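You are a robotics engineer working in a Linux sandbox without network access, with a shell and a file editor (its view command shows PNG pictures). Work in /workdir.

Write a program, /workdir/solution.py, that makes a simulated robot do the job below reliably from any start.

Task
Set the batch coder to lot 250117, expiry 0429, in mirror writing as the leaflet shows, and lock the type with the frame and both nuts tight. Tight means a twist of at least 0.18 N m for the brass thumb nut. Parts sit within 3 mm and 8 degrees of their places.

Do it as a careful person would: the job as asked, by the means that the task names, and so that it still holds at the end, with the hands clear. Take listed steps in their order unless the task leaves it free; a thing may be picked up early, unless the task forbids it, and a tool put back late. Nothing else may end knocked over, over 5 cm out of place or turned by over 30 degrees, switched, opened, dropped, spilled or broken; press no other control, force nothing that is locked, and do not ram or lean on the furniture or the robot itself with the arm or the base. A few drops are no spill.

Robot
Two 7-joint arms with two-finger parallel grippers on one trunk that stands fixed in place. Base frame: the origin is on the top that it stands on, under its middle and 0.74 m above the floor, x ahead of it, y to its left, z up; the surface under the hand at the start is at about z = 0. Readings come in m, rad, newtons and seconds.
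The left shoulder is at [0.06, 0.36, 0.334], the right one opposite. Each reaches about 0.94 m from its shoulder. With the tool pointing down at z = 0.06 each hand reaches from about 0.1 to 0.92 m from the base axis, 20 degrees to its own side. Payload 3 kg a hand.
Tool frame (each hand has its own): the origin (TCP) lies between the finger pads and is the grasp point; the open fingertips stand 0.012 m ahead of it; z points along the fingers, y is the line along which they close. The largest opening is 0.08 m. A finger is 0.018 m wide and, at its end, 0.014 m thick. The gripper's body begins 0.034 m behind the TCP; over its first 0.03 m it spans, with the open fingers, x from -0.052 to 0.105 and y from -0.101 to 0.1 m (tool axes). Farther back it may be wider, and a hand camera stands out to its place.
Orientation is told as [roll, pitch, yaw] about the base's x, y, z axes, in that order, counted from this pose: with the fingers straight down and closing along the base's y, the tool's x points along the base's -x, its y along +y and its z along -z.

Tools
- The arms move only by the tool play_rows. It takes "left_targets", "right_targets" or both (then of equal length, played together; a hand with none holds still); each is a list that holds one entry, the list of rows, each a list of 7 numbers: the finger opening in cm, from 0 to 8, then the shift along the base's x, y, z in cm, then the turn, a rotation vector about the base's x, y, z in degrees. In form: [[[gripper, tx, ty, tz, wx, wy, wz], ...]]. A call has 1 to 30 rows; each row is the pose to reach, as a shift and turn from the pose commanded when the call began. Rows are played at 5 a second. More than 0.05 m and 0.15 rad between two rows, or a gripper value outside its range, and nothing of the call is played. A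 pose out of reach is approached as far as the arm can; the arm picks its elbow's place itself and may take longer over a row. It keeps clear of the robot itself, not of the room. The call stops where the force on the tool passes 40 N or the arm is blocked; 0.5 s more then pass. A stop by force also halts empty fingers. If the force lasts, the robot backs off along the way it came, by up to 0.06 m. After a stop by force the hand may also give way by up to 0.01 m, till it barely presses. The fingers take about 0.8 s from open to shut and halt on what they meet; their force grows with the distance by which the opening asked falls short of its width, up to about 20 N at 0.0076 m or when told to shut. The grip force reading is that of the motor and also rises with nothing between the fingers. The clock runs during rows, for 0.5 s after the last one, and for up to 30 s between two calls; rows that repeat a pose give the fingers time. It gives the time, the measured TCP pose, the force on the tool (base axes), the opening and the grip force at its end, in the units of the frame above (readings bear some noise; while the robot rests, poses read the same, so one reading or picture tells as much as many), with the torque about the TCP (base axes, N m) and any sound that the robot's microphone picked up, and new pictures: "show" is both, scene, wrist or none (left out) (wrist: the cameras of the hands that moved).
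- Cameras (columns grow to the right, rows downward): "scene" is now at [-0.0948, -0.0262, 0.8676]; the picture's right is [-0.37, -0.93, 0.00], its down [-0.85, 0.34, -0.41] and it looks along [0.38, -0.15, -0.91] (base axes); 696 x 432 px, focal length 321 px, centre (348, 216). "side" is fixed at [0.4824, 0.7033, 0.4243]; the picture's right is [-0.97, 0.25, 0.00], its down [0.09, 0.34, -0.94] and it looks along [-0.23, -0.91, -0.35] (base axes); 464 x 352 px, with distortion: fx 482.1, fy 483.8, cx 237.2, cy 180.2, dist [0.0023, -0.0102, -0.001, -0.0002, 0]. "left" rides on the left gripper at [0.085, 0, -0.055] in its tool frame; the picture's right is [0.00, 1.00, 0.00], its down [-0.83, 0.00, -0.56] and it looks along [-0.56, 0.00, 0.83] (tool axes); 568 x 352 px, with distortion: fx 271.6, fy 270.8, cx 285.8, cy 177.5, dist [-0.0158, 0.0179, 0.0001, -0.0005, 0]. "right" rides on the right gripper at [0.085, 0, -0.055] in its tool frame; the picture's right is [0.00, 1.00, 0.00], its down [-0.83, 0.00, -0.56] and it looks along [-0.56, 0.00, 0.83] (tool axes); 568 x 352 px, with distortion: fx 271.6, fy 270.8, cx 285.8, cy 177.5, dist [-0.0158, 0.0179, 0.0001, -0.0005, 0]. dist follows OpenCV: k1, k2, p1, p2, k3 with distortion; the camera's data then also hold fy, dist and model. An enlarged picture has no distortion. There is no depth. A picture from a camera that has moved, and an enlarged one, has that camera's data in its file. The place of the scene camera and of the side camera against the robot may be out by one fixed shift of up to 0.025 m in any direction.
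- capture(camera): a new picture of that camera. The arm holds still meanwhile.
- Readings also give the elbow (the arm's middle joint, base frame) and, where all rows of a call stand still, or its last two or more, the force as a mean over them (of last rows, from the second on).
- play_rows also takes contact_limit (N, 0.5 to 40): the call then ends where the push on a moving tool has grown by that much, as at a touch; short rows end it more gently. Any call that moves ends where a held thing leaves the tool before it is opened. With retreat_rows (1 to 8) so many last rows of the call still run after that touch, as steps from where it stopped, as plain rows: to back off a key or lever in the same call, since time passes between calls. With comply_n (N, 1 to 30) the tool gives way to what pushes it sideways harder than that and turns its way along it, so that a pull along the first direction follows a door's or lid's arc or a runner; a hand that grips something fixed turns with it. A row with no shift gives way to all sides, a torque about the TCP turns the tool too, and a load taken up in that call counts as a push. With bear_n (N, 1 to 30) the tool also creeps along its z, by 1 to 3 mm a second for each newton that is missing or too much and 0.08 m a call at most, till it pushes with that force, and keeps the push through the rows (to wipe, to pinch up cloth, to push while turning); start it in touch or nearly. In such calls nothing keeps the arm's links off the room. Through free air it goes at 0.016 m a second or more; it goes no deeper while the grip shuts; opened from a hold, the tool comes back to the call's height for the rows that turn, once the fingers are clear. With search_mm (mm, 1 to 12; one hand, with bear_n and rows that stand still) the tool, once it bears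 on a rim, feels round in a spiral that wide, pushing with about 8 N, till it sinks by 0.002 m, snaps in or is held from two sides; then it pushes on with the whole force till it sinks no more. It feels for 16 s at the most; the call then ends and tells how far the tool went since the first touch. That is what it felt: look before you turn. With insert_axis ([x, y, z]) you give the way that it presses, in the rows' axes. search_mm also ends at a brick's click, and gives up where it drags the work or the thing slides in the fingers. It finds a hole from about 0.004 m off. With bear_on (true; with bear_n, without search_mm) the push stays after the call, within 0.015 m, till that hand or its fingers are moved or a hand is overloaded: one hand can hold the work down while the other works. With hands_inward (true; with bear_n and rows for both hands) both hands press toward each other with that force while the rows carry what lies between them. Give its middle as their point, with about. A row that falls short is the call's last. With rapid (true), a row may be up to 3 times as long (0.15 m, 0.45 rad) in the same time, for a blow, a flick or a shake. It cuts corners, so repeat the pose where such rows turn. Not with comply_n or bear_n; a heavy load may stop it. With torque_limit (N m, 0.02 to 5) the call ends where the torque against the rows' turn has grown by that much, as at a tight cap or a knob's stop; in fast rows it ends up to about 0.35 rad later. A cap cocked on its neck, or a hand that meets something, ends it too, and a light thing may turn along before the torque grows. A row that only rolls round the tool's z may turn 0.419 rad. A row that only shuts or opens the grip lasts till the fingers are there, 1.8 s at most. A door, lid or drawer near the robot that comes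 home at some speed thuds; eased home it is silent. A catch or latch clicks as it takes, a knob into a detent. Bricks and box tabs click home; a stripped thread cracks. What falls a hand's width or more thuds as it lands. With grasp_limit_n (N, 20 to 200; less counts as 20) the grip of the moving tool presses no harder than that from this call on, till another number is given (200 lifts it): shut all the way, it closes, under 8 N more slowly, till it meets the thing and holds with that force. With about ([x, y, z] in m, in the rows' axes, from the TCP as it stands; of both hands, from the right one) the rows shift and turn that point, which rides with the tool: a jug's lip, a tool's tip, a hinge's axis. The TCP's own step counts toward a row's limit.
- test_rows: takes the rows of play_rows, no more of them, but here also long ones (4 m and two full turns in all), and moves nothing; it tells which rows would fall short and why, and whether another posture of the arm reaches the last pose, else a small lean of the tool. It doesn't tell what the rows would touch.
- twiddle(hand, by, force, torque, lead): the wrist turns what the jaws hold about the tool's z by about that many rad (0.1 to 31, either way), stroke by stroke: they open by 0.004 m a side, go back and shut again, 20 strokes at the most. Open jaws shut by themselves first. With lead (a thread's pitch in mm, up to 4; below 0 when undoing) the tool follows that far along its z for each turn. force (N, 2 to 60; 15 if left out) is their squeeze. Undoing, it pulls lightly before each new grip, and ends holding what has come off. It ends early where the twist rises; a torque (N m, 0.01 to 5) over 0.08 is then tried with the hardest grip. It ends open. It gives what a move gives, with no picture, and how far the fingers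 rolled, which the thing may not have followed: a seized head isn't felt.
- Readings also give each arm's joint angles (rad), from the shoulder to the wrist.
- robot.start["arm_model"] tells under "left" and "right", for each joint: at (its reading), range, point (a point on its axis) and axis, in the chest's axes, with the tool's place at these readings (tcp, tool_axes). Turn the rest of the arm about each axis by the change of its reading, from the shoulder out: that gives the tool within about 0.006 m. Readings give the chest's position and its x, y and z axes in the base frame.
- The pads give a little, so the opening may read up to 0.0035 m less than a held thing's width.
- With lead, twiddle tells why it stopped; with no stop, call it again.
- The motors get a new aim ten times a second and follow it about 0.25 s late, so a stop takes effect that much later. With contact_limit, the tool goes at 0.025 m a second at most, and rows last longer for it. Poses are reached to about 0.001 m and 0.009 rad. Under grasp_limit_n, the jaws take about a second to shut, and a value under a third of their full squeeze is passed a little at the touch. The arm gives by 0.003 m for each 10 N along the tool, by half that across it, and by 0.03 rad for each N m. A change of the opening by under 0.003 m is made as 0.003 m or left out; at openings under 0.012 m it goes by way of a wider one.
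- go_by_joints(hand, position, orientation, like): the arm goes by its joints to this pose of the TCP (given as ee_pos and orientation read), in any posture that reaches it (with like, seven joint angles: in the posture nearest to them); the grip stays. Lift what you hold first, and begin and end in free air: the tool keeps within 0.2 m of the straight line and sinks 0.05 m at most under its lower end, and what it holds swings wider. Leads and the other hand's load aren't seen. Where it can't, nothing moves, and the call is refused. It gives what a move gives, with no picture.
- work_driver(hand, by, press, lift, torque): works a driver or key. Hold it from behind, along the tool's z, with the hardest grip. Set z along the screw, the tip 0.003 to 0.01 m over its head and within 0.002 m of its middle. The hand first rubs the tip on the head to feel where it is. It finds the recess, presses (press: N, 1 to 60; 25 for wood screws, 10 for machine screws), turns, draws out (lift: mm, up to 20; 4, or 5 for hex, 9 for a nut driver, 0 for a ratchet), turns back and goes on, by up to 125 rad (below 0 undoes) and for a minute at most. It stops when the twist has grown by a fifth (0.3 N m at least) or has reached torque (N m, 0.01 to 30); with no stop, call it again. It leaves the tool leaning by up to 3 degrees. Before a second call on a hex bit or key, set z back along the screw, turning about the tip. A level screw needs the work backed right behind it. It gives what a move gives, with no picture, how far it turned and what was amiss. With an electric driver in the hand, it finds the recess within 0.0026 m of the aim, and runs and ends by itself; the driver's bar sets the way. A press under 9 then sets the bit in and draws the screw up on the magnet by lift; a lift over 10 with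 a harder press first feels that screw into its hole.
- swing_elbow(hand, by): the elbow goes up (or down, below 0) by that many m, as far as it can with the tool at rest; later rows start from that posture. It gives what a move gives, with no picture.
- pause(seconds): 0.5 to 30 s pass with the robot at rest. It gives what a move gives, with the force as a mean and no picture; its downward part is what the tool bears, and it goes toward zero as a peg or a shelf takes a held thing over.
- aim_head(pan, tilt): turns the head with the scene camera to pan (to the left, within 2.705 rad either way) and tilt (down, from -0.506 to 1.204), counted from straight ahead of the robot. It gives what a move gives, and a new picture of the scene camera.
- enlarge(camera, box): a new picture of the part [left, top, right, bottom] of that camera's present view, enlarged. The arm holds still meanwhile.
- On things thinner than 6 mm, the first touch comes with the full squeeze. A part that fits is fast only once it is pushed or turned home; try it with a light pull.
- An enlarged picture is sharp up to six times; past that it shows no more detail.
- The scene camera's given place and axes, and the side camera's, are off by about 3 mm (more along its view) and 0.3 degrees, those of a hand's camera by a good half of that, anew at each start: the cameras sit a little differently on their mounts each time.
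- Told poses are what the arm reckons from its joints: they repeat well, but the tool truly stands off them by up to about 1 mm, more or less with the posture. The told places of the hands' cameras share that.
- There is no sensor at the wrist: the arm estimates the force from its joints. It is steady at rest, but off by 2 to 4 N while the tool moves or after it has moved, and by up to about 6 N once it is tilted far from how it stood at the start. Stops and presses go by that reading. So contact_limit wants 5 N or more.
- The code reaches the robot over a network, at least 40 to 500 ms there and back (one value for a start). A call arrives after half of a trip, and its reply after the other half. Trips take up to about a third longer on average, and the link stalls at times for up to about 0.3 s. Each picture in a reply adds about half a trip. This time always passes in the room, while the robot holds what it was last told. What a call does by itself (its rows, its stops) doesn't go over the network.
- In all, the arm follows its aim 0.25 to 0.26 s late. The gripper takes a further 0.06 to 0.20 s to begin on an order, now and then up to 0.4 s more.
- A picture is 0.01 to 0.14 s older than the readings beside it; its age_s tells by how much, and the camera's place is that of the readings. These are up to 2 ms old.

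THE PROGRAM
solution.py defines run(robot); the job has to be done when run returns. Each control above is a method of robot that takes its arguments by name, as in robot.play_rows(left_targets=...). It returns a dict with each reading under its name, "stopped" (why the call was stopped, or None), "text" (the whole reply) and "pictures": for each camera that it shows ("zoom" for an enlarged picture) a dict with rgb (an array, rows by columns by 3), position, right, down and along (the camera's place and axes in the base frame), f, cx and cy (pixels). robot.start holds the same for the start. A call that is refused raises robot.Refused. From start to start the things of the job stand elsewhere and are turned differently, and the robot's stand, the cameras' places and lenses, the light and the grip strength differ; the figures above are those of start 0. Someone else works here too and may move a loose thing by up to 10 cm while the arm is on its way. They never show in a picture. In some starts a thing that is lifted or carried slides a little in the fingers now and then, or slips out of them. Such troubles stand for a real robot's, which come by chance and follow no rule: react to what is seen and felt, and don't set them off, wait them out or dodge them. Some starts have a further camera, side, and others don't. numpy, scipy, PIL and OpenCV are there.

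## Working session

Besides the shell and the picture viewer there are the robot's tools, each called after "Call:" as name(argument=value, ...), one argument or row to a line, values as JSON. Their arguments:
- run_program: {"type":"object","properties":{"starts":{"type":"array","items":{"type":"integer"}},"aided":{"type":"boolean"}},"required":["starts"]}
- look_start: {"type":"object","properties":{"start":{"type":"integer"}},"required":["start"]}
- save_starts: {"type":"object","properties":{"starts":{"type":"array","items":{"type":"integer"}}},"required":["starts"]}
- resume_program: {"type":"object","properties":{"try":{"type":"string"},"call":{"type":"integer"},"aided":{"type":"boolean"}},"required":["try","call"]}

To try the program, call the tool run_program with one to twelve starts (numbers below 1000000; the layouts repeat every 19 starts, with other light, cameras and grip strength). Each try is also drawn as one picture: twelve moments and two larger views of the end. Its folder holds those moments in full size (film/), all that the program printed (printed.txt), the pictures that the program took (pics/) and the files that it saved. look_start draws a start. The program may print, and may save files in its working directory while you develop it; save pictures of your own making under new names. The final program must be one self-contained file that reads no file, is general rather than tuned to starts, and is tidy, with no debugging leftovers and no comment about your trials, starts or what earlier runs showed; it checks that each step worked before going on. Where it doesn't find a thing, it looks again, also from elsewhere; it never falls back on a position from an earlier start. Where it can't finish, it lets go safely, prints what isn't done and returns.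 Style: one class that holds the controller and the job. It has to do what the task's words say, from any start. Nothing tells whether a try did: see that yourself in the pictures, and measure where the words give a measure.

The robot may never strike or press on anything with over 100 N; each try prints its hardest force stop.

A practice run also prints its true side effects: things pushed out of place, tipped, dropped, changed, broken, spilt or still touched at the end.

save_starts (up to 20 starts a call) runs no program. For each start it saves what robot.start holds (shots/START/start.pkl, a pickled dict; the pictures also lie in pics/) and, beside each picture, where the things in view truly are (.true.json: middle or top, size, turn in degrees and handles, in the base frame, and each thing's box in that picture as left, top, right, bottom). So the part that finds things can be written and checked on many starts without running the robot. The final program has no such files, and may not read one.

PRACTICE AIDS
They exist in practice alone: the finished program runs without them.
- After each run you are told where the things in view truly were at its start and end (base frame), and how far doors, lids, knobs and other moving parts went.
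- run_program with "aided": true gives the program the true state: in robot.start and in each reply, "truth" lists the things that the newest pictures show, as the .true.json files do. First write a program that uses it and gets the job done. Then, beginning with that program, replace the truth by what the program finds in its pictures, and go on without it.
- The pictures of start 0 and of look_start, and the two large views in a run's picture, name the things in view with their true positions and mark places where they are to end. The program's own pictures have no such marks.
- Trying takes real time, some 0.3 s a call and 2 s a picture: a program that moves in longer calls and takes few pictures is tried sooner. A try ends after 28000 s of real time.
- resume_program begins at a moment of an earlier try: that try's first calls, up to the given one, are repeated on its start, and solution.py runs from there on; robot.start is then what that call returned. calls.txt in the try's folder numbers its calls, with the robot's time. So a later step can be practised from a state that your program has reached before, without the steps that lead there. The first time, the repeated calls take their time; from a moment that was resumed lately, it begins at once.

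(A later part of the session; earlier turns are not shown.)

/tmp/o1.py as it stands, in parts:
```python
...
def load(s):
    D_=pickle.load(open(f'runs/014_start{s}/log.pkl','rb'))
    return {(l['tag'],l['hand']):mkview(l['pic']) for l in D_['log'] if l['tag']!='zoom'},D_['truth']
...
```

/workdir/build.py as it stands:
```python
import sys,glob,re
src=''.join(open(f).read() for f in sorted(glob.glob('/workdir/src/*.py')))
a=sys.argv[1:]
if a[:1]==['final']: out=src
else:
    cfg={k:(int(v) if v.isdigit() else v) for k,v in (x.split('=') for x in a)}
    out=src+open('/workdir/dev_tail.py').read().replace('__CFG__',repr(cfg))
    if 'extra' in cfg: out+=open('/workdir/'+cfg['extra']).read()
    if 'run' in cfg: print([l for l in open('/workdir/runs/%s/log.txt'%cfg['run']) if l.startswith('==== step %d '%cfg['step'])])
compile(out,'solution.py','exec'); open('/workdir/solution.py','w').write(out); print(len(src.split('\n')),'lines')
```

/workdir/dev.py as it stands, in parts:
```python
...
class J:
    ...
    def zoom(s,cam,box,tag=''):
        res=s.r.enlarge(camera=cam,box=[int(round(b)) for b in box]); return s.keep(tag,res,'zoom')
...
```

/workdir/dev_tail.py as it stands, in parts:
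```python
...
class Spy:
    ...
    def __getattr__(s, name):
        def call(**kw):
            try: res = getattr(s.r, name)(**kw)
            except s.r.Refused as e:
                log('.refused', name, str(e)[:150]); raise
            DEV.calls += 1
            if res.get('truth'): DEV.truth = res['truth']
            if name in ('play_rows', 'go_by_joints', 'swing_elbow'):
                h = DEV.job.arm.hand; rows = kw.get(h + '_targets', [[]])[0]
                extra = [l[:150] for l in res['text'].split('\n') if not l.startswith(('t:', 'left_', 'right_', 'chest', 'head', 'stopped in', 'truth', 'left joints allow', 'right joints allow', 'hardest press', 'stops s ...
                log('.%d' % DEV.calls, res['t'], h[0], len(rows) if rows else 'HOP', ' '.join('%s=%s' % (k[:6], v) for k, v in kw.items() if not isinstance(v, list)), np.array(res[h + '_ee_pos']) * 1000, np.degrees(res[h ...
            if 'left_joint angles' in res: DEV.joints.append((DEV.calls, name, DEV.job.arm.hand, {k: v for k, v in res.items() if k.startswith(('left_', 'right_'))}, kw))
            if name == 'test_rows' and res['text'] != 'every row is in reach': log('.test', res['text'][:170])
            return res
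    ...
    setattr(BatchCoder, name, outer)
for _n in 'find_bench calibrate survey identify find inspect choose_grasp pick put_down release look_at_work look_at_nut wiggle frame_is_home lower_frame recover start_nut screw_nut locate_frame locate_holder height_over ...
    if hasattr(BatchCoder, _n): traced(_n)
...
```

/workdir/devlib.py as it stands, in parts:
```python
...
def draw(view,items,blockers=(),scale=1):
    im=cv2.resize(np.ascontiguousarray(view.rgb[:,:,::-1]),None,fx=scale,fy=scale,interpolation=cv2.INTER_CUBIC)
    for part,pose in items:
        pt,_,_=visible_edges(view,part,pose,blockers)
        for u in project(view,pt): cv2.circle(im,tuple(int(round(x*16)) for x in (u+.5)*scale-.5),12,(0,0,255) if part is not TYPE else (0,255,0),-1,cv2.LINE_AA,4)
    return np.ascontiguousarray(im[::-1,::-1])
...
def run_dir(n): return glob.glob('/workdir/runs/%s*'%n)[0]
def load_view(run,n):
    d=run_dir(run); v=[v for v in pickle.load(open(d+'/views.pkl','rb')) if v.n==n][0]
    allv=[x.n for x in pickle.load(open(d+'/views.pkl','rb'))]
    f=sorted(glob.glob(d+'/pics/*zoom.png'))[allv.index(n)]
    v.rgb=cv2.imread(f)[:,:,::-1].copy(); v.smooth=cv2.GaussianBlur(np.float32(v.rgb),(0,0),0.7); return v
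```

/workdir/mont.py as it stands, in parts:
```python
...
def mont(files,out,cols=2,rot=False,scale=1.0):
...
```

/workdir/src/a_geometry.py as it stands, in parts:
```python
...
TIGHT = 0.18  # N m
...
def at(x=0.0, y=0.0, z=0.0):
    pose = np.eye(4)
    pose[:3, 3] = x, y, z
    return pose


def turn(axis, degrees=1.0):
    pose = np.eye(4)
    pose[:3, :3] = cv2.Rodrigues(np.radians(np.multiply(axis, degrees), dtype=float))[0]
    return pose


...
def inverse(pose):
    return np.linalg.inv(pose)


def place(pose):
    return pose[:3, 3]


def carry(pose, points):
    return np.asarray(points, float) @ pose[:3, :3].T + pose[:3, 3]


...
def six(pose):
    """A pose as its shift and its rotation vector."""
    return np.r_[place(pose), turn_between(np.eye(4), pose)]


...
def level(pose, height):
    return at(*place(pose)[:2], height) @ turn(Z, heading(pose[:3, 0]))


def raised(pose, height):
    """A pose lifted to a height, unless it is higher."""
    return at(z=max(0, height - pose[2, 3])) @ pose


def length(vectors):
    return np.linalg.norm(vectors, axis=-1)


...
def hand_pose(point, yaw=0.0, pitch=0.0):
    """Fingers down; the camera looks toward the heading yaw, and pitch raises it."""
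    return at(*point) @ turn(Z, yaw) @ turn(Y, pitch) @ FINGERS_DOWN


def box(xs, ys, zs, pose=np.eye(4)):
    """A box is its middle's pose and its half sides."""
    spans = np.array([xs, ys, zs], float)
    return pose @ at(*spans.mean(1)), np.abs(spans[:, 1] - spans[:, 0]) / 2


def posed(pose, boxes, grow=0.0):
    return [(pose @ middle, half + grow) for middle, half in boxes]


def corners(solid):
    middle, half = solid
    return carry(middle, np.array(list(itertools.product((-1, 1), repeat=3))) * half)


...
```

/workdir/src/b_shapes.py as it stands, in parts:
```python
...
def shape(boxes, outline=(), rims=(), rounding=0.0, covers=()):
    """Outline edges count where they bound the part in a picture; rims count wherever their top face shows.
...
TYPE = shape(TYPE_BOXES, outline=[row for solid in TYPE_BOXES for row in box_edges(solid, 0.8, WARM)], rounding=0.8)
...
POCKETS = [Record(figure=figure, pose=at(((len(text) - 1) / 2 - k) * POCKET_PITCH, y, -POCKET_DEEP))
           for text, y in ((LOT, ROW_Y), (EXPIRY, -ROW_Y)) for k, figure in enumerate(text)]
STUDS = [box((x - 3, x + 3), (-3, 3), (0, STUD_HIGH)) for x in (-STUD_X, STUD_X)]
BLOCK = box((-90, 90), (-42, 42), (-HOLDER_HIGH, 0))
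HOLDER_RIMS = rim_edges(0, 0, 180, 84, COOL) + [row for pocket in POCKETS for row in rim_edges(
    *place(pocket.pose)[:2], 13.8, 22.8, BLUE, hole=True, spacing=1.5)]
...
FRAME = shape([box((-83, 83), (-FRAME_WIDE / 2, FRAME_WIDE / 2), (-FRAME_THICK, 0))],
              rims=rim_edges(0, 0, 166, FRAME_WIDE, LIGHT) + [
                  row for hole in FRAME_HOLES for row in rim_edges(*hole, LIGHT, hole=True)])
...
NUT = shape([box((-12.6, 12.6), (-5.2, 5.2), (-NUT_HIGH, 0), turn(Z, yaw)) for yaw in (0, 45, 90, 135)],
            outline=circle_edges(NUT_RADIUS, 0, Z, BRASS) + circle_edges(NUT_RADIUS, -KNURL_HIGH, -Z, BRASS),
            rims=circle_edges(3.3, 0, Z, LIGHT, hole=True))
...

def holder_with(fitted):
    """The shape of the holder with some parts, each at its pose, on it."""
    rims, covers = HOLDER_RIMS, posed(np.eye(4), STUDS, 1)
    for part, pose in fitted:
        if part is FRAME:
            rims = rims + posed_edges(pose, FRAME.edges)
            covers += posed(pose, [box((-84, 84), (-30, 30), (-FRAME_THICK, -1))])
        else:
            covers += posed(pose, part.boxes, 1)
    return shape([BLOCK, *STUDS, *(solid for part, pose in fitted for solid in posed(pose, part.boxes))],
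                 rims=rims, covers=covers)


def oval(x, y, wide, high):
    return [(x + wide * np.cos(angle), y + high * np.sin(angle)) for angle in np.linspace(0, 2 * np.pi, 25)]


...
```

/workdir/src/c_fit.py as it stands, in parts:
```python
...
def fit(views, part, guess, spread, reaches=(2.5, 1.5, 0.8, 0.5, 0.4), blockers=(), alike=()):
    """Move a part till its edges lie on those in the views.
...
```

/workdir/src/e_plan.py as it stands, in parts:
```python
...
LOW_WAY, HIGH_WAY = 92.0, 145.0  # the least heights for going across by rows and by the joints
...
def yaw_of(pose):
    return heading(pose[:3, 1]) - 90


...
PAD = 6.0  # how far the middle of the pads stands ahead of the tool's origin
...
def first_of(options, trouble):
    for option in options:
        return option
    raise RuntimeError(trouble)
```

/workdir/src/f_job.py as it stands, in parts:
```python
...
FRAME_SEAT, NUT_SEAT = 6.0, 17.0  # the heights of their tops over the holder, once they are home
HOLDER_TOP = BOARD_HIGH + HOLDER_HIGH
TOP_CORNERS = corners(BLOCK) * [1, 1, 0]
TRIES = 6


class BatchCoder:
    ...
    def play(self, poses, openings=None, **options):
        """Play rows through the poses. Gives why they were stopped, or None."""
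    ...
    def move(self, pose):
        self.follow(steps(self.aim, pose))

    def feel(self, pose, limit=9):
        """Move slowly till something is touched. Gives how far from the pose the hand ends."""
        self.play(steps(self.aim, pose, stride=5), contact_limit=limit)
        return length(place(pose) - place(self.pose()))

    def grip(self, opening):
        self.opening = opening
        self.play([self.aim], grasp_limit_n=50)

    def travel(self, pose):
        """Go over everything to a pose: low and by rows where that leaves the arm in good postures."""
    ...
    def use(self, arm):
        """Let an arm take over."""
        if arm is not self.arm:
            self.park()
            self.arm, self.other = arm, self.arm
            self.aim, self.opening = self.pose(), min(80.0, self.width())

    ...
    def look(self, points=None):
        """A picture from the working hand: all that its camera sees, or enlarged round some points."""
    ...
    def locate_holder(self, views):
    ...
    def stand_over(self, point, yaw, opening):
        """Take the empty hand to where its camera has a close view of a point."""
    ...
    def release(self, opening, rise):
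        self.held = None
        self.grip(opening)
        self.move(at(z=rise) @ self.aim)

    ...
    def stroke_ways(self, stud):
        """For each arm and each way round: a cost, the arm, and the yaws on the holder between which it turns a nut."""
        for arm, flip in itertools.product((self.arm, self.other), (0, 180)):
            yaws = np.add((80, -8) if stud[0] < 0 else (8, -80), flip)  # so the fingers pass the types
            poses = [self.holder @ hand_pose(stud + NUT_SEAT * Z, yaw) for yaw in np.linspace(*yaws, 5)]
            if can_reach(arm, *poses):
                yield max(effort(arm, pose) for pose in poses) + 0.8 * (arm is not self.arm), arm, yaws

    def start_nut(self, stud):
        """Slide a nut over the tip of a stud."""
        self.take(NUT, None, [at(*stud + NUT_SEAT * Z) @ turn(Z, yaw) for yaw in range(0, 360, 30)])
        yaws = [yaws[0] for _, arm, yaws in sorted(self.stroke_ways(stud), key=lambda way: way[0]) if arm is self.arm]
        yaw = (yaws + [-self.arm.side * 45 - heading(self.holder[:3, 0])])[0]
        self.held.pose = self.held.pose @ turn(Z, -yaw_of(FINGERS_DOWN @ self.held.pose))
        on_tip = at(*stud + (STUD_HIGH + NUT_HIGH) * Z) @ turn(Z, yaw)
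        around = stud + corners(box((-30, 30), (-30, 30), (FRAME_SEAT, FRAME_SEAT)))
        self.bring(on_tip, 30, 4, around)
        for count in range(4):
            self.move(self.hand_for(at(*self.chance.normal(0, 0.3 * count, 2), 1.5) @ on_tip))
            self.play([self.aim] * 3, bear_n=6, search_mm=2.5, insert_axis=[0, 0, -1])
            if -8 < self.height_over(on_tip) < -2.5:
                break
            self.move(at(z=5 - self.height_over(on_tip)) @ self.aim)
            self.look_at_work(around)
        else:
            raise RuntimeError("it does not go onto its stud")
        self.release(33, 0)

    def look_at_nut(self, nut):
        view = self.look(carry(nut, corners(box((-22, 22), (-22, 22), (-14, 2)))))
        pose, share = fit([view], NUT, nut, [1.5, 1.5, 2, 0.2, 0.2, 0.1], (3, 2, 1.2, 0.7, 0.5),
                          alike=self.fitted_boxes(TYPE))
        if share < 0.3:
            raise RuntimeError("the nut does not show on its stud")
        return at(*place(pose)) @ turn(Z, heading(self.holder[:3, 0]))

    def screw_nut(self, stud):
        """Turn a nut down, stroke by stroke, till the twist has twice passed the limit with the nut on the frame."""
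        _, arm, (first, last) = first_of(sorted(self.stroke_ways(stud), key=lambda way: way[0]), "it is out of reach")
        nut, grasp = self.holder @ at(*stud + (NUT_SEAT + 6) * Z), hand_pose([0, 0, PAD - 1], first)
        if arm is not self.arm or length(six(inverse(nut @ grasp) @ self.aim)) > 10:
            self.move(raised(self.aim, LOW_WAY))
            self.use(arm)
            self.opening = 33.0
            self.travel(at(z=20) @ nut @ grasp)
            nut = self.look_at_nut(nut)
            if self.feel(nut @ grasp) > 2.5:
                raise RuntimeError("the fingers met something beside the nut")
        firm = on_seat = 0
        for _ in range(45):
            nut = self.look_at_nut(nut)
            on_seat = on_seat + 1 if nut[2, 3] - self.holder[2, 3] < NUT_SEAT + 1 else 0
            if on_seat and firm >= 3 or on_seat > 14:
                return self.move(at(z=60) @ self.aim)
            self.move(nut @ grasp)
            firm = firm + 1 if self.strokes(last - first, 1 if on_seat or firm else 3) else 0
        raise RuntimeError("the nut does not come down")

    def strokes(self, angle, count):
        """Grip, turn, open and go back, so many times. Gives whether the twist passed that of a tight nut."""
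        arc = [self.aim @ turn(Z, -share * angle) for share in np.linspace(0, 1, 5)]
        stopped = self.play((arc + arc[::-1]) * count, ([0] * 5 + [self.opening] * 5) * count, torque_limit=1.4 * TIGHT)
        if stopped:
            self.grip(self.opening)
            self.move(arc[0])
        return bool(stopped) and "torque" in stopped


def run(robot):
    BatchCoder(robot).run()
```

```bash
cd /workdir && cat st.sh; ./st.sh 025_start12 12 1,60 170 | tail -32; ./st.sh 025_start12 13 1,130 210
```

```text
#!/bin/bash
# st.sh run step [lines] [width]
awk -v a="==== step $2 " -v b="==== step $(($2+1)) " 'index($0,a)==1{f=1} index($0,b)==1{f=0} f' /workdir/runs/$1/log.txt | grep -v "^ *> \(find\|choose_grasp\|height_over\|identify\|inspect\|look_at\)\|^ *< inspect" | sed 's/  */ /g; s/\[ /[/g' | cut -c1-${4:-200} | sed -n "${3:-1,60}p"
==== step 12 the frame after call 298 cpu 0 13:53:10
> frame_is_home
< frame_is_home False
< choose_grasp <fit left H[434.8 -20.7 24.3] y-90.2 p0.0 o70 c0.1>
 .300 427.1 l 6 [435.6 -21. 87.2] [0. 0. -90.2] F [-0.6, -1.1, -0.2] Tz -0.05 w 69.9 0.1 q3 0.3 q7 -34 
 fit 301 FRAME P[434.5 -19.6 19.5] y-90.0 l0.2 moved [-1.04 -0.27 1.63 -0.09 0.13 0.23] share 1.00
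< choose_grasp <fit left H[434.5 -19.6 26. ] y-90.0 p0.0 o70 c0.1>
> pick <frame None [434.5 -19.6 19.5] y-90 z54 l0 g8 s0.00> <fit left H[434.5 -19.6 26. ] y-90.0 p0.0 o70 c0.1>
 .304 429.8 l 3 [434.7 -20.2 59.9] [-0.1 0.1 -90.1] F [-1.4, -2.8, 0.5] Tz 0.0 w 69.9 0.0 q3 0.3 q7 -32 
 .306 432.3 l 7 contac=9 [434.7 -20.4 25.7] [0. 0.1 -90.2] F [-0.7, -1.2, -0.2] Tz -0.03 w 69.9 0.0 q3 0.3 q7 -30 
 .307 434.2 l 1 grasp_=50 [434.5 -20.4 25.6] [0. 0. -90.2] F [-0.7, -1.5, -0.1] Tz -0.03 w 57.3 44.8 q3 0.3 q7 -30 
 .308 435.4 l 1 [434.5 -20.2 59.8] [-0.1 0.1 -90.2] F [-0.4, -0.6, -1.4] Tz 0.0 w 57.3 44.6 q3 0.3 q7 -32 
< pick True
> lower_frame P[0. 0. 6.] y0.0 l0.0
 .310 437.3 l 4 [382.7 34.4 79.3] [-0.1 0. -84.6] F [-0.6, -0.8, 0.2] Tz 0.05 w 57.3 44.4 q3 0.3 q7 -29 
 held 311 FRAME P[382.3 35.3 72.7] y-84.4 l0.2 moved [-0.43 0.04 -0.34 -0.01 0.01 0.19] share 0.76
 fit 311 HOLDER P[307.4 28.4 31.8] y-84.7 l0.0 moved [-0. 0.17 -0.01 0. -0.01 -0.09] share 1.00
 .312 438.9 l 2 [308. 27.6 78.4] [0.1 -0.1 -84.9] F [1.0, -1.3, -1.1] Tz -0.05 w 57.3 45.2 q3 0.4 q7 -21 
 .313 439.9 l 1 [308.1 27.2 63.9] [0.1 -0.2 -84.9] F [-0.4, -1.2, -1.8] Tz -0.02 w 57.3 44.9 q3 0.3 q7 -18 
 < height_over 20.03
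 .314 441.5 l 4 contac=6 [307.6 26.8 47.9] [0.1 -0.1 -84.9] F [-0.5, -1.1, -1.2] Tz 0.04 w 57.3 45.0 q3 0.3 q7 -15 
 < height_over 4.03
< lower_frame True
> release 66.00 30
 .315 443.2 l 1 grasp_=50 [307.8 26.8 48. ] [0.1 -0.2 -84.9] F [-0.5, -1.3, -0.5] Tz 0.02 w 66.4 0.1 q3 0.3 q7 -15 
 .316 444.3 l 1 [307.7 27.5 77.2] [0.1 -0.2 -84.9] F [-0.4, -2.1, -2.1] Tz -0.1 w 66.4 0.1 q3 0.4 q7 -21 
> frame_is_home
 .318 446.1 l 3 [307.7 27.5 106.6] [0.1 -0.2 -84.9] F [-0.2, 0.5, -1.7] Tz -0.09 w 66.4 0.0 q3 0.5 q7 -27 
 fit 319 FRAME P[307.6 28. 37.4] y-84.8 l0.2 moved [0.36 0.11 -0.41 0.15 0.2 -0.06] share 0.97
< frame_is_home True
==== step 13 nut 1 after call 319 cpu 1 13:53:46
> start_nut [-69. 0. 0.]
 < find <nut None [400.4 129.7 13.9] y0 z-85 l1 g8.01638 s1.38>
 < choose_grasp <fit left H[400.4 129.6 24.4] y165.0 p0.0 o39 c0.8>
 .321 451.2 l 16 [400.8 129. 83.1] [0.2 0.1 165. ] F [-0.3, -1.2, -0.5] Tz -0.01 w 39.3 0.1 q3 0.5 q7 -148 
 < identify <nut None [400.7 133.1 14.1] y0 z165 l1 g8.01638 s1.42>
 < choose_grasp <fit left H[400.6 133.1 24.6] y-15.0 p0.0 o39 c0.8>
 > pick <nut None [400.7 133.1 14.1] y0 z165 l1 g8.01638 s1.42> <fit left H[400.6 133.1 24.6] y-15.0 p0.0 o39 c0.8>
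 .325 458.5 l 25 [401.4 132.6 59.7] [0. 0.2 -14.8] F [-0.8, 0.0, -1.3] Tz -0.01 w 39.3 0.1 q3 0.1 q7 23 
 .327 461.3 l 8 contac=9 [400.8 132.7 23.4] [0. 0.2 -14.9] F [-1.1, -0.6, -0.6] Tz -0.01 w 39.3 0.0 q3 0.1 q7 25 
 .328 462.7 l 1 grasp_=50 [400.9 132.6 23.5] [0. 0.2 -15. ] F [-1.4, -0.6, -0.6] Tz -0.03 w 25.0 44.3 q3 0.1 q7 25 
 .329 463.7 l 1 [400.4 132.6 59.1] [0. 0.2 -15. ] F [1.0, -1.0, -0.8] Tz -0.06 w 25.0 44.9 q3 0.1 q7 24 
 < pick True
 .331 465.9 l 5 [301.5 97.3 94.2] [-0.2 -0.1 -4.7] F [-0.6, -0.9, -1.0] Tz -0.01 w 25.0 44.6 q3 0.3 q7 43 
 held 332 NUT P[299. 98.1 88.9] y-4.7 l0.2 moved [-2.3 0.02 -1.01 -0.03 0. -0. ] share 0.94
 fit 332 HOLDER P[307.2 28.6 31. ] y-84.9 l0.2 moved [-0.25 -0.21 -0.8 0.09 0.16 -0.16] share 0.56
 .333 467.3 l 1 [303.9 96. 80.8] [0. 0. -4.7] F [-1.3, -1.1, -0.8] Tz -0.07 w 25.0 45.1 q3 0.2 q7 46 
 .334 468.7 l 3 contac=9 [303.6 96.3 68.7] [0. 0. -4.8] F [-0.4, -1.1, 0.0] Tz 0.04 w 25.0 45.0 q3 0.2 q7 48 
 held 335 NUT P[301.1 97.1 63.4] y-4.7 l0.1 moved [0.12 -0.07 -0.02 -0.01 0. 0. ] share 0.98
 fit 335 HOLDER P[307.2 28.5 31. ] y-84.9 l0.0 moved [0.12 -0.01 0.03 0. -0.02 -0. ] share 0.75
 .336 470.1 l 1 [303.7 96.4 66.7] [0. 0. -4.7] F [0.0, -1.1, 0.4] Tz -0.02 w 25.0 44.4 q3 0.2 q7 49 
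 .337 475.1 l 3 bear_n=6 search=2.5 [303.6 96.5 60.3] [0.1 -0.2 -5.3] F [1.3, -1.9, 0.7] Tz -0.12 w 25.0 45.0 q3 0.2 q7 50 row 3 (left hand): it sank and bears again, or is held from two sides; the commanded po
 < height_over -4.44
 > release 33 0
 .338 476.9 l 1 grasp_=50 [303.6 96.5 60.3] [0.1 -0.2 -5.3] F [1.1, -1.6, 0.4] Tz -0.13 w 33.0 0.0 q3 0.2 q7 50 
 .339 477.9 l 1 [303.6 96.5 60.3] [0.1 -0.2 -5.3] F [1.1, -1.5, 0.3] Tz -0.12 w 33.0 0.1 q3 0.2 q7 50 
> screw_nut [-69. 0. 0.]
 fit 340 NUT P[300.7 97.4 55.2] y-84.9 l0.0 moved [-0.28 -0.34 1.15 0. 0.03 -0. ] share 0.95
 < look_at_nut P[300.7 97.4 55.2] y-84.9 l0.0
 .341 479.3 l 1 [301. 96.6 59.3] [0.1 -0.2 -4.8] F [0.6, -1.5, 0.9] Tz -0.13 w 33.0 0.1 q3 0.2 q7 51 
 .342 489.6 l 30 torque=0.252 [300.8 97. 59.4] [-0.1 0.1 -4.2] F [-0.8, -0.6, 1.4] Tz -0.08 w 33.0 0.1 q3 0.2 q7 50 
 fit 343 NUT P[299.6 97.6 54.3] y-84.9 l0.0 moved [-0.3 -1.06 -0.82 0.01 0.03 -0. ] share 0.93
 < look_at_nut P[299.6 97.6 54.3] y-84.9 l0.0
 .344 491.1 l 1 [299.5 97.7 57.9] [-0.1 0.1 -4.8] F [-0.2, -0.7, 1.5] Tz -0.02 w 33.0 0.1 q3 0.2 q7 50 
 .345 500.3 l 30 torque=0.252 [300. 98.1 57.9] [-0.4 0. -4.2] F [0.5, -0.1, -0.7] Tz -0.13 w 33.4 0.1 q3 0.2 q7 50 
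 fit 346 NUT P[298.2 97.9 53.7] y-84.9 l0.0 moved [-0.38 -1.31 -0.61 0.01 0.03 -0. ] share 0.91
 < look_at_nut P[298.2 97.9 53.7] y-84.9 l0.0
 .347 501.7 l 1 [299. 97.6 57.8] [-0.3 0. -4.8] F [0.2, -0.2, -0.4] Tz -0.12 w 33.4 0.1 q3 0.2 q7 49 
 .348 511.3 l 30 torque=0.252 [298.7 97.9 57.9] [-0.1 0.2 -4.7] F [0.5, -0.8, -1.8] Tz -0.07 w 33.0 0.0 q3 0.2 q7 49 
 fit 349 NUT P[296.9 98.1 53.2] y-84.9 l0.0 moved [-0.3 -1.3 -0.52 0.02 0.01 -0. ] share 0.93
 < look_at_nut P[296.9 98.1 53.2] y-84.9 l0.0
 .350 512.7 l 1 [297.3 97.3 57.7] [-0.1 0.2 -5. ] F [0.7, -1.3, -1.2] Tz 0.01 w 33.0 0.1 q3 0.2 q7 49 
 .351 522.1 l 30 torque=0.252 [297.1 98. 57.4] [-0.4 0.1 -4.6] F [-0.5, 0.5, 0.1] Tz -0.06 w 32.8 0.1 q3 0.2 q7 49 
 fit 352 NUT P[295.7 98. 52.8] y-84.9 l0.0 moved [-0.07 -1.18 -0.45 -0. 0.03 0. ] share 0.92
 < look_at_nut P[295.7 98. 52.8] y-84.9 l0.0
 .353 523.5 l 1 [296.4 97.7 57.3] [-0.3 0.1 -5.1] F [-0.1, 0.3, 0.4] Tz -0.06 w 32.8 0.0 q3 0.2 q7 49 
 .354 532.7 l 30 torque=0.252 [296.3 97.8 56.5] [0.1 0.3 -4.4] F [0.9, -0.2, -0.1] Tz -0.11 w 32.8 0.2 q3 0.2 q7 50 
 fit 355 NUT P[295. 98.3 51.6] y-84.9 l0.0 moved [-0.34 -0.73 -1.12 0.01 0.01 0. ] share 0.88
 < look_at_nut P[295. 98.3 51.6] y-84.9 l0.0
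 .356 534.1 l 1 [295.1 97.4 55.6] [0.2 0.3 -5. ] F [1.3, 0.0, -0.2] Tz -0.01 w 32.8 0.1 q3 0.2 q7 50 
 .357 543.5 l 30 torque=0.252 [294.8 98.4 55.5] [-0.1 0.1 -4.2] F [0.7, -1.4, 0.2] Tz -0.09 w 32.5 0.1 q3 0.1 q7 51 
 fit 358 NUT P[293. 98.6 51.3] y-84.9 l0.0 moved [-0.49 -1.9 -0.32 0.03 0.02 0. ] share 0.86
 < look_at_nut P[293. 98.6 51.3] y-84.9 l0.0
 .359 544.9 l 1 [293.2 98.2 55.5] [-0.1 0. -4.8] F [1.3, -1.1, 0.0] Tz -0.04 w 32.5 0.0 q3 0.1 q7 51 
 .360 554.1 l 30 torque=0.252 [292.9 98.6 56.2] [-0.1 0.1 -4.5] F [1.0, -1.3, -0.6] Tz -0.17 w 32.8 0.0 q3 0.2 q7 52 
 fit 361 NUT P[292.3 98.6 50.5] y-84.9 l0.0 moved [0.01 -0.73 -0.78 0.02 0.01 -0. ] share 0.89
 < look_at_nut P[292.3 98.6 50.5] y-84.9 l0.0
 .362 555.5 l 1 [292.4 98.1 54.6] [-0.1 0.1 -5. ] F [1.3, -1.0, -0.9] Tz -0.02 w 32.8 0.0 q3 0.2 q7 52 
 .363 565.3 l 30 torque=0.252 [292.3 98.2 54.9] [0. -0.2 -4.5] F [0.3, -1.0, -0.1] Tz -0.08 w 33.4 0.1 q3 0.1 q7 52 
 fit 364 NUT P[292.1 98.4 49.8] y-84.9 l0.0 moved [0.12 -0.23 -0.7 0.01 0. -0. ] share 0.88
 < look_at_nut P[292.1 98.4 49.8] y-84.9 l0.0
 .365 566.7 l 1 [292.3 98.2 54.9] [0. -0.2 -4.8] F [0.1, -1.0, -0.2] Tz -0.06 w 33.4 0.1 q3 0.1 q7 52 
 .366 571.4 l 30 torque=0.252 [293.4 98.1 54.2] [0.2 0.1 -54.8] F [0.8, -0.7, -0.8] Tz -0.17 w 24.8 45.7 q3 0.3 q7 10 row 15 (left hand): the torque grew by the amount asked; the commanded pose is now the measu
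 .367 572.6 l 1 grasp_=50 [293.1 98.9 54.1] [0.1 0.1 -54.8] F [1.0, 0.4, -1.0] Tz -0.07 w 32.8 0.1 q3 0.3 q7 10 
 .368 574.8 l 7 [291.6 98.8 54.5] [-0.1 0.2 -4.5] F [-0.1, -0.3, -0.9] Tz -0.13 w 32.8 0.1 q3 0.2 q7 51 
 fit 369 NUT P[291.8 98.4 49.4] y-84.9 l0.0 moved [0.02 -0.32 -0.5 0.03 0.01 -0. ] share 0.86
 < look_at_nut P[291.8 98.4 49.4] y-84.9 l0.0
 .370 576.2 l 1 [291.7 98.6 52.9] [-0.1 0.2 -4.7] F [-0.6, -0.4, -0.9] Tz -0.01 w 32.8 0.1 q3 0.1 q7 51 
 .371 577.9 l 10 torque=0.252 [291.8 98.3 53.1] [0.1 0.2 -17.3] F [-1.3, -1.8, -0.3] Tz -0.17 w 24.6 44.7 q3 0.2 q7 41 row 3 (left hand): the torque grew by the amount asked; the commanded pose is now the measu
 .372 579.0 l 1 grasp_=50 [291.9 98.3 53. ] [0. 0.2 -17.2] F [-1.0, -1.1, -0.3] Tz -0.05 w 33.4 0.0 q3 0.2 q7 41 
 .373 580.2 l 2 [292. 98.5 52.9] [0. 0.3 -4.7] F [0.0, -0.7, -0.3] Tz -0.14 w 33.4 0.1 q3 0.2 q7 51 
 fit 374 NUT P[291.8 98.4 49.3] y-84.9 l0.0 moved [-0.01 0.04 -0.01 0.03 0.01 -0. ] share 0.88
 < look_at_nut P[291.8 98.4 49.3] y-84.9 l0.0
 .375 581.6 l 1 [292.5 97.6 54.1] [0. 0.3 -4.8] F [0.6, -0.9, -0.6] Tz -0.13 w 33.4 0.1 q3 0.2 q7 51 
 .376 583.3 l 10 torque=0.252 [292.6 97.9 54.1] [-0.3 0. -8.2] F [-0.2, -1.9, -0.3] Tz -0.13 w 24.4 44.7 q3 0.2 q7 48 row 3 (left hand): the torque grew by the amount asked; the commanded pose is now the measur
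 .377 584.5 l 1 grasp_=50 [292.6 97.9 54.1] [-0.3 0. -7.6] F [-1.1, -2.2, -0.5] Tz 0.03 w 33.4 0.1 q3 0.2 q7 49 
 .378 585.5 l 1 [292.7 98. 54. ] [-0.3 0. -4.5] F [-0.9, -1.8, -0.6] Tz -0.05 w 33.4 0.1 q3 0.1 q7 51 
 fit 379 NUT P[291.7 98.5 49.6] y-84.9 l0.0 moved [-0.11 -0.1 0.27 0.01 0.03 0. ] share 0.85
 < look_at_nut P[291.7 98.5 49.6] y-84.9 l0.0
 .380 586.9 l 1 [291.7 97.6 53.8] [-0.2 0. -4.6] F [-1.0, -1.8, -0.5] Tz -0.14 w 33.4 0.1 q3 0.1 q7 51 
 .381 588.4 l 10 torque=0.252 [291.8 98.1 53.8] [-0.1 0. -8.8] F [0.8, 0.0, -0.5] Tz -0.3 w 24.4 44.5 q3 0.2 q7 48 row 3 (left hand): the torque grew by the amount asked; the commanded pose is now the measured 
 .382 589.6 l 1 grasp_=50 [291.8 98.1 53.8] [-0.1 0. -8.2] F [-0.8, -0.8, -0.7] Tz -0.07 w 33.4 0.0 q3 0.2 q7 48 
 .383 590.6 l 1 [292. 98.3 53.8] [-0.1 0. -4.1] F [-0.4, -0.9, -0.7] Tz -0.04 w 33.4 0.0 q3 0.1 q7 52 
 fit 384 NUT P[291.8 98.3 49.5] y-84.9 l0.0 moved [0.22 0.03 -0.07 0.01 0.02 -0. ] share 0.86
 < look_at_nut P[291.8 98.3 49.5] y-84.9 l0.0
 .385 592.0 l 1 [292.3 97.4 53.6] [-0.1 0. -4.7] F [0.1, -0.5, -1.1] Tz -0.15 w 33.4 0.0 q3 0.1 q7 51 
 .386 593.5 l 10 torque=0.252 [292.3 97.8 53.6] [0.1 0. -9.9] F [1.6, -0.2, -0.7] Tz -0.22 w 24.4 45.2 q3 0.1 q7 47 row 3 (left hand): the torque grew by the amount asked; the commanded pose is now the measured
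 .387 594.7 l 1 grasp_=50 [292.3 97.8 53.6] [0.1 0. -9.7] F [1.2, -1.5, -0.8] Tz -0.16 w 33.4 0.1 q3 0.1 q7 47 
 .388 595.7 l 1 [292.3 97.9 53.5] [0.1 0. -4.6] F [0.5, -2.2, -0.1] Tz -0.18 w 33.4 0.0 q3 0.1 q7 52 
 fit 389 NUT P[291.8 98.3 49.4] y-84.9 l0.0 moved [-0.03 0.04 -0.16 0.01 0.02 0. ] share 0.88
 < look_at_nut P[291.8 98.3 49.4] y-84.9 l0.0
 .390 597.1 l 1 [292.4 97.9 53.5] [0.1 0. -4.7] F [0.4, -2.3, -0.2] Tz -0.17 w 33.4 0.1 q3 0.1 q7 52 
 .391 598.6 l 10 torque=0.252 [292.5 97.8 53.5] [0.2 0. -10.2] F [0.1, -1.9, -0.4] Tz -0.41 w 24.4 44.8 q3 0.1 q7 47 row 3 (left hand): the torque grew by the amount asked; the commanded pose is now the measure
 .392 599.8 l 1 grasp_=50 [292.5 97.8 53.5] [0.2 0. -9.5] F [-0.1, -2.0, -0.4] Tz -0.13 w 33.4 0.0 q3 0.1 q7 48 
 .393 600.8 l 1 [292.4 97.7 53.4] [0.2 0. -4.2] F [-0.1, -1.6, 0.4] Tz -0.08 w 33.4 0.1 q3 0.1 q7 52 
 fit 394 NUT P[291.9 98.4 49.3] y-84.9 l0.0 moved [-0.09 0.09 -0.12 0.01 0.01 0. ] share 0.85
 < look_at_nut P[291.9 98.4 49.3] y-84.9 l0.0
 .395 602.2 l 1 [292.5 97.8 53.3] [0.2 0. -4.3] F [-0.1, -1.5, 0.3] Tz -0.08 w 33.4 0.1 q3 0.1 q7 52 
 .396 603.7 l 10 torque=0.252 [292.7 97.9 53.5] [0. -0.3 -15.1] F [0.5, -2.3, 0.5] Tz -0.39 w 24.6 44.6 q3 0.2 q7 43 row 3 (left hand): the torque grew by the amount asked; the commanded pose is now the measure
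 .397 605.0 l 1 grasp_=50 [292.7 97.9 53.4] [0. -0.2 -14.3] F [-0.6, -1.4, 0.2] Tz -0.11 w 33.4 0.1 q3 0.2 q7 44 
 .398 606.1 l 2 [292.1 97.8 53.2] [-0.3 0.2 -3.8] F [0.4, -1.5, 1.6] Tz -0.09 w 33.4 0.0 q3 0.1 q7 51 
 fit 399 NUT P[291.7 98.4 49.5] y-84.9 l0.0 moved [-0.04 -0.16 0.25 0.04 0.01 -0. ] share 0.89
 < look_at_nut P[291.7 98.4 49.5] y-84.9 l0.0
 .400 607.6 l 1 [292.1 97.8 53.2] [-0.3 0.2 -4. ] F [0.4, -1.6, 1.7] Tz -0.09 w 33.4 0.2 q3 0.1 q7 51 
 .401 609.4 l 10 torque=0.252 [292.1 98.4 54.2] [0.2 -0.1 -22. ] F [-0.3, -1.3, 0.5] Tz -0.33 w 24.6 45.0 q3 0.2 q7 37 row 4 (left hand): the torque grew by the amount asked; the commanded pose is now the measu
 .402 610.5 l 1 grasp_=50 [292.1 98.5 54.1] [0.1 -0.1 -21.4] F [-0.7, -0.3, 0.8] Tz -0.07 w 33.4 0.1 q3 0.2 q7 38 
 .403 612.0 l 3 [292.5 97.6 53.9] [-0.2 0.4 -3.7] F [0.4, 0.7, -0.3] Tz -0.07 w 33.4 0.0 q3 0.2 q7 51 
 fit 404 NUT P[291.8 98.4 49.4] y-84.9 l0.0 moved [0.04 0.05 -0.1 0.03 0.02 -0. ] share 0.88
 < look_at_nut P[291.8 98.4 49.4] y-84.9 l0.0
 .405 613.3 l 1 [292. 97.7 53.9] [0.1 -0.1 -4.4] F [0.4, 0.7, 0.0] Tz -0.16 w 33.4 0.0 q3 0.1 q7 52 
 .406 614.8 l 10 torque=0.252 [292. 98. 53.9] [0.3 -0.1 -7.4] F [-0.4, 0.0, 0.4] Tz -0.2 w 24.6 45.1 q3 0.1 q7 50 row 3 (left hand): the torque grew by the amount asked; the commanded pose is now the measured o
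 .407 616.5 l 1 grasp_=50 [292.1 97.9 53.8] [0.2 -0.1 -7.1] F [-0.1, -0.5, -0.1] Tz -0.02 w 32.5 0.1 q3 0.1 q7 50 
 .408 617.5 l 1 [292.1 97.9 53.8] [0.2 -0.1 -4.6] F [0.6, -0.5, 0.1] Tz 0.0 w 32.5 0.0 q3 0.1 q7 52 
 fit 409 NUT P[291.8 98.4 49.4] y-84.9 l0.0 moved [-0.01 0.03 -0.01 0.01 0.01 0. ] share 0.88
 < look_at_nut P[291.8 98.4 49.4] y-84.9 l0.0
 .410 618.8 l 1 [292.3 98. 53.8] [-0.3 0.1 -4.5] F [0.8, -1.0, -0.8] Tz -0.11 w 32.5 0.0 q3 0.1 q7 51 
 .411 620.4 l 10 torque=0.252 [292.2 98.2 54.1] [0. 0. -14.1] F [0.8, 0.6, -0.1] Tz -0.26 w 24.4 44.9 q3 0.2 q7 43 row 3 (left hand): the torque grew by the amount asked; the commanded pose is now the measured 
 .412 622.1 l 1 grasp_=50 [292.2 98.2 54. ] [0. 0. -13.4] F [0.5, 0.3, -0.1] Tz -0.04 w 33.4 0.0 q3 0.2 q7 44 
 .413 623.3 l 2 [292.1 98.2 53.9] [0. 0.1 -4.3] F [0.4, -1.0, 0.9] Tz -0.09 w 33.4 0.1 q3 0.1 q7 51 
 fit 414 NUT P[291.8 98.6 49.5] y-84.9 l0.0 moved [-0.15 0.05 0.08 0.01 0.02 -0. ] share 0.88
 < look_at_nut P[291.8 98.6 49.5] y-84.9 l0.0
 .415 624.7 l 1 [292.2 98.2 53.9] [0. 0.1 -4.4] F [0.4, -0.9, 0.9] Tz -0.08 w 33.4 0.1 q3 0.1 q7 51 
 .416 626.6 l 10 torque=0.252 [292.1 98.3 53.9] [0.2 0.1 -17.6] F [-1.0, -1.7, 0.1] Tz -0.38 w 24.4 44.8 q3 0.2 q7 41 row 3 (left hand): the torque grew by the amount asked; the commanded pose is now the measur
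 .417 627.8 l 1 grasp_=50 [292.2 98.3 53.9] [0.2 0.1 -16.9] F [0.0, -1.5, -0.1] Tz -0.16 w 33.4 0.1 q3 0.2 q7 41 
 .418 628.9 l 2 [291.8 98.1 53.7] [0.1 0.1 -4.2] F [-0.7, -0.7, -0.6] Tz -0.07 w 33.4 0.1 q3 0.1 q7 52 
 fit 419 NUT P[291.8 98.5 49.6] y-84.9 l0.0 moved [0.08 -0.01 0.1 0.02 0.02 0. ] share 0.91
 < look_at_nut P[291.8 98.5 49.6] y-84.9 l0.0
 .420 630.4 l 1 [291.9 98.1 53.6] [0.1 0.1 -4.3] F [-0.9, -0.7, -0.7] Tz -0.08 w 33.4 0.0 q3 0.1 q7 52 
 .421 632.0 l 10 torque=0.252 [292. 98.5 53.7] [0. -0.2 -21.4] F [0.0, -0.5, 0.5] Tz -0.31 w 24.4 45.1 q3 0.2 q7 38 row 3 (left hand): the torque grew by the amount asked; the commanded pose is now the measured
 .422 633.2 l 1 grasp_=50 [292. 98.5 53.7] [0. -0.2 -21.2] F [0.3, -1.0, 0.3] Tz -0.06 w 33.4 0.0 q3 0.2 q7 38 
```

```bash
cd /workdir && grep -ihE "crack|sound|thud|click" runs/025_start12/log.txt | cut -c1-250 | head -5; for r in runs/*/log.txt; do echo -n "$r "; grep -oE " w [0-9.]+ [0-9.]+" $r | awk '{if($3>m)m=$3}END{print m}'; done | awk '$2>5' | tr '\n' ';'
cat > /tmp/t3.py <<'E'
import sys; sys.path.insert(0,'/workdir')
from devlib import *; from mont import mont
run='025_start12'
d=run_dir(run); V=pickle.load(open(d+'/views.pkl','rb')); F=sorted(glob.glob(d+'/pics/*zoom.png'))
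def get(n):
    k=[v.n for v in V].index(n); v=V[k]; v.rgb=cv2.imread(F[k-len(V)])[:,:,::-1].copy(); v.smooth=cv2.GaussianBlur(np.float32(v.rgb),(0,0),0.7); return v
H=get(311).fits[-1][1]; H=level(H,H[2,3])
fitted=[(TYPE,p.pose) for p in POCKETS]+[(FRAME,at(z=6))]
full=holder_with(fitted); bare=shape(full.boxes,rims=HOLDER_RIMS,covers=full.covers)
ims=[]
for n in (332,335):
    v=get(n); nut=v.fits[0][1]
    for S in (full,bare):
        p,sh=fit([v],S,H,[2,2,.5,.2,.2,.7],(3,2,1.2,.7,.5),posed(nut,NUT.boxes,1.5)); print(n,six(inverse(H)@p),sh,carry(p,[-69,0,17]))
        ims.append(draw(v,[(S,p)],posed(nut,NUT.boxes,1.5),scale=1.3))
mont(ims,'/workdir/v/m.png',2)
E
python3 /tmp/t3.py
```

```text
runs/006_start14/log.txt 33.4;runs/007_start14/log.txt 33.5;runs/008_start14/log.txt 33.0;runs/009_start14/log.txt 33.4;runs/010_start14/log.txt 33.4;runs/011_start14/log.txt 33.2;runs/012_start14/log.txt 33.8;runs/013_start14/log.txt 33.5;runs/015_start14/log.txt 33.8;runs/016_start14/log.txt 33.3;runs/019_start14/log.txt 33.4;runs/021_start12/log.txt 45.7;runs/021_start14/log.txt 33.7;runs/022_start12/log.txt 45.6;runs/023_start12/log.txt 45.4;runs/024_start12/log.txt 45.5;runs/025_start12/log.txt 45.7;332 [-0.25 -0.21 -0.8   0.09  0.16 -0.16] 0.5608856088560885 [301.    97.26  48.17]
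332 [-0.25  0.22 -0.2  -0.02  0.08 -0.22] 1.0 [301.54  97.34  48.68]
335 [-0.07 -0.68 -0.05 -0.01 -0.01 -0.16] 0.7530864197530864 [300.58  97.1   48.72]
335 [-0.07 -0.    0.   -0.    0.   -0.19] 1.0 [301.29  97.15  48.77]
```

View /workdir/v/m.png

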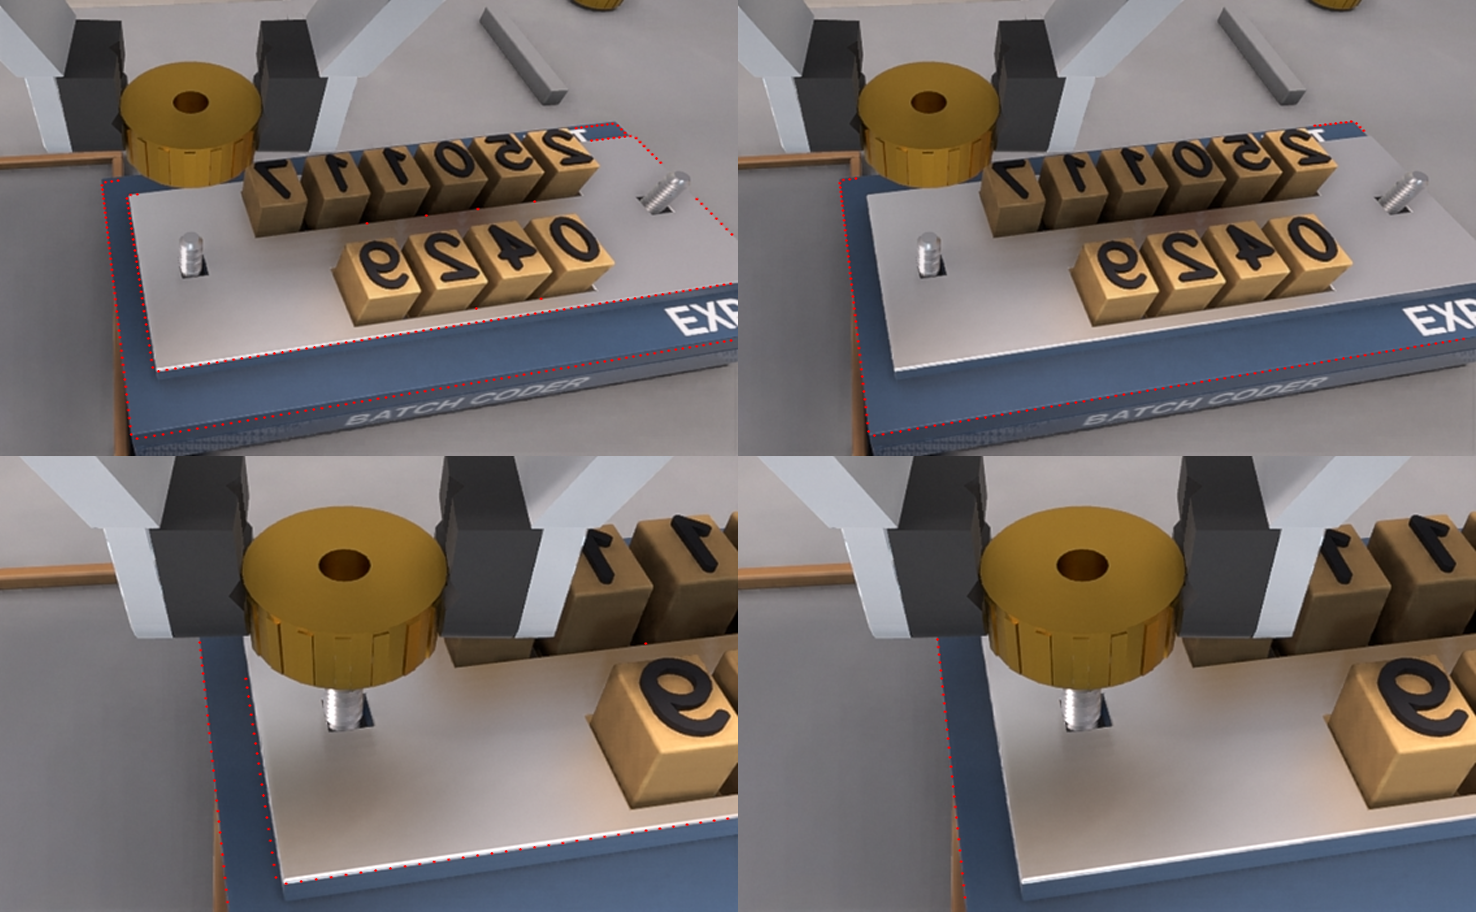

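```bash
cd /workdir && python3 - <<'E'
p='/workdir/src/b_shapes.py'; s=open(p).read()
a=s.index('def holder_with(fitted):'); b=s.index('def oval(')
s=s[:a]+'''def holder_with(fitted):
    """The shape of the holder with some parts, each at its pose, on it."""
    boxes = STUDS + [solid for part, pose in fitted for solid in posed(pose, part.boxes)]
    return shape([BLOCK, *boxes], rims=HOLDER_RIMS, covers=posed(np.eye(4), boxes, 1))


'''+s[b:]
open(p,'w').write(s)
p='/workdir/src/f_job.py'; s=open(p).read()
s=s.replace('''        around = stud + corners(box((-30, 30), (-30, 30), (FRAME_SEAT, FRAME_SEAT)))
''','''        around = stud + corners(box((-40, 40), (-45, 45), (0, 0)))
''')
a=s.index('    def screw_nut(self, stud):'); b=s.index('def run(robot):')
s=s[:a]+'''    def screw_nut(self, stud):
        """Turn a nut down, stroke by stroke, till it sits on the frame and has twice stood the twist asked for."""
        _, arm, (first, last) = first_of(sorted(self.stroke_ways(stud), key=lambda way: way[0]), "it is out of reach")
        nut, grasp = self.holder @ at(*stud + (NUT_SEAT + 4) * Z), hand_pose([0, 0, PAD - 1], first)
        if arm is not self.arm or length(six(inverse(nut @ grasp) @ self.aim)) > 10:
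            self.move(raised(self.aim, LOW_WAY))
            self.use(arm)
            self.opening = NUT_OPENING
            self.travel(at(z=20) @ nut @ grasp)
            nut = self.look_at_nut(nut)
            if self.feel(nut @ grasp) > 2.5:
                raise RuntimeError("the fingers met something beside the nut")
        start, stiff, twists = place(nut), False, [0]
        for _ in range(35):
            nut = self.look_at_nut(nut)
            height = nut[2, 3] - HOLDER_TOP - NUT_SEAT
            back = np.clip((start - place(nut))[:2] / 2, -1, 1)  # the strokes tend to walk the loose holder away
            self.move(at(*back) @ nut @ grasp)
            if stiff or height < 1.5:
                twists.append(self.measure_twist())
                if min(twists[-2:]) > 1.1 * TIGHT or len(twists) > 14:
                    break
            stiff = self.strokes(last - first, 1 if stiff or height < 1.5 else 3)
        self.move(at(z=40) @ self.aim)
        if height > 2.5 or np.mean(twists[-4:]) < TIGHT and min(twists[-2:]) < TIGHT:
            raise RuntimeError(f"it stands {height:.1f} mm over its seat, at a twist of {twists[-1]:.2f} N m")
        self.stand_over(place(self.holder), yaw_of(self.aim), NUT_OPENING)
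        self.locate_holder([self.look()])

    def strokes(self, angle, count):
        """Grip, turn, open and go back, so many times. Gives whether the twist stopped that."""
        arc = [self.aim @ turn(Z, -share * angle) for share in np.linspace(0, 1, 5)]
        stopped = self.play((arc + arc[::-1]) * count, ([0] * 5 + [self.opening] * 5) * count, torque_limit=1.4 * TIGHT)
        if stopped:
            self.grip(self.opening)
            self.move(arc[0])
        return bool(stopped)

    def measure_twist(self):
        """Turn the nut slowly a little further. Gives by how much the torque falls when the fingers then open."""
        arc, torques = [self.aim @ turn(Z, angle) for angle in (0, 4, 8, 12, 16, 20, 20, 20, 20)], []
        for poses, opening in ((arc, 0), (arc[-4:], self.opening)):
            self.play(poses, [opening] * len(poses))
            torques.append(self.readings[f"{self.arm.hand}_ft_torque"][2])
        self.move(arc[0])
        return torques[0] - torques[1]


'''+s[b:]
s=s.replace("self.release(33, 0)","self.release(NUT_OPENING, 0)")
s=s.replace('''TRIES = 6
''','''NUT_OPENING = 33.0
TRIES = 6
''')
open(p,'w').write(s)
p='/workdir/dev_tail.py'; s=open(p).read()
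s=s.replace("look_at_nut wiggle","look_at_nut measure_twist wiggle").replace("res[h + '_ft_torque'][2]","round(res[h + '_ft_torque'][2], 3)")
open(p,'w').write(s)
E
grep -n "arc = " src/f_job.py; python3 build.py run=025_start12 step=13
```

```text
636:        arc = [self.aim @ turn(Z, -share * angle) for share in np.linspace(0, 1, 5)]
['==== step 13 nut 1 after call 319 cpu 1 13:53:46\n']
1536 lines
```

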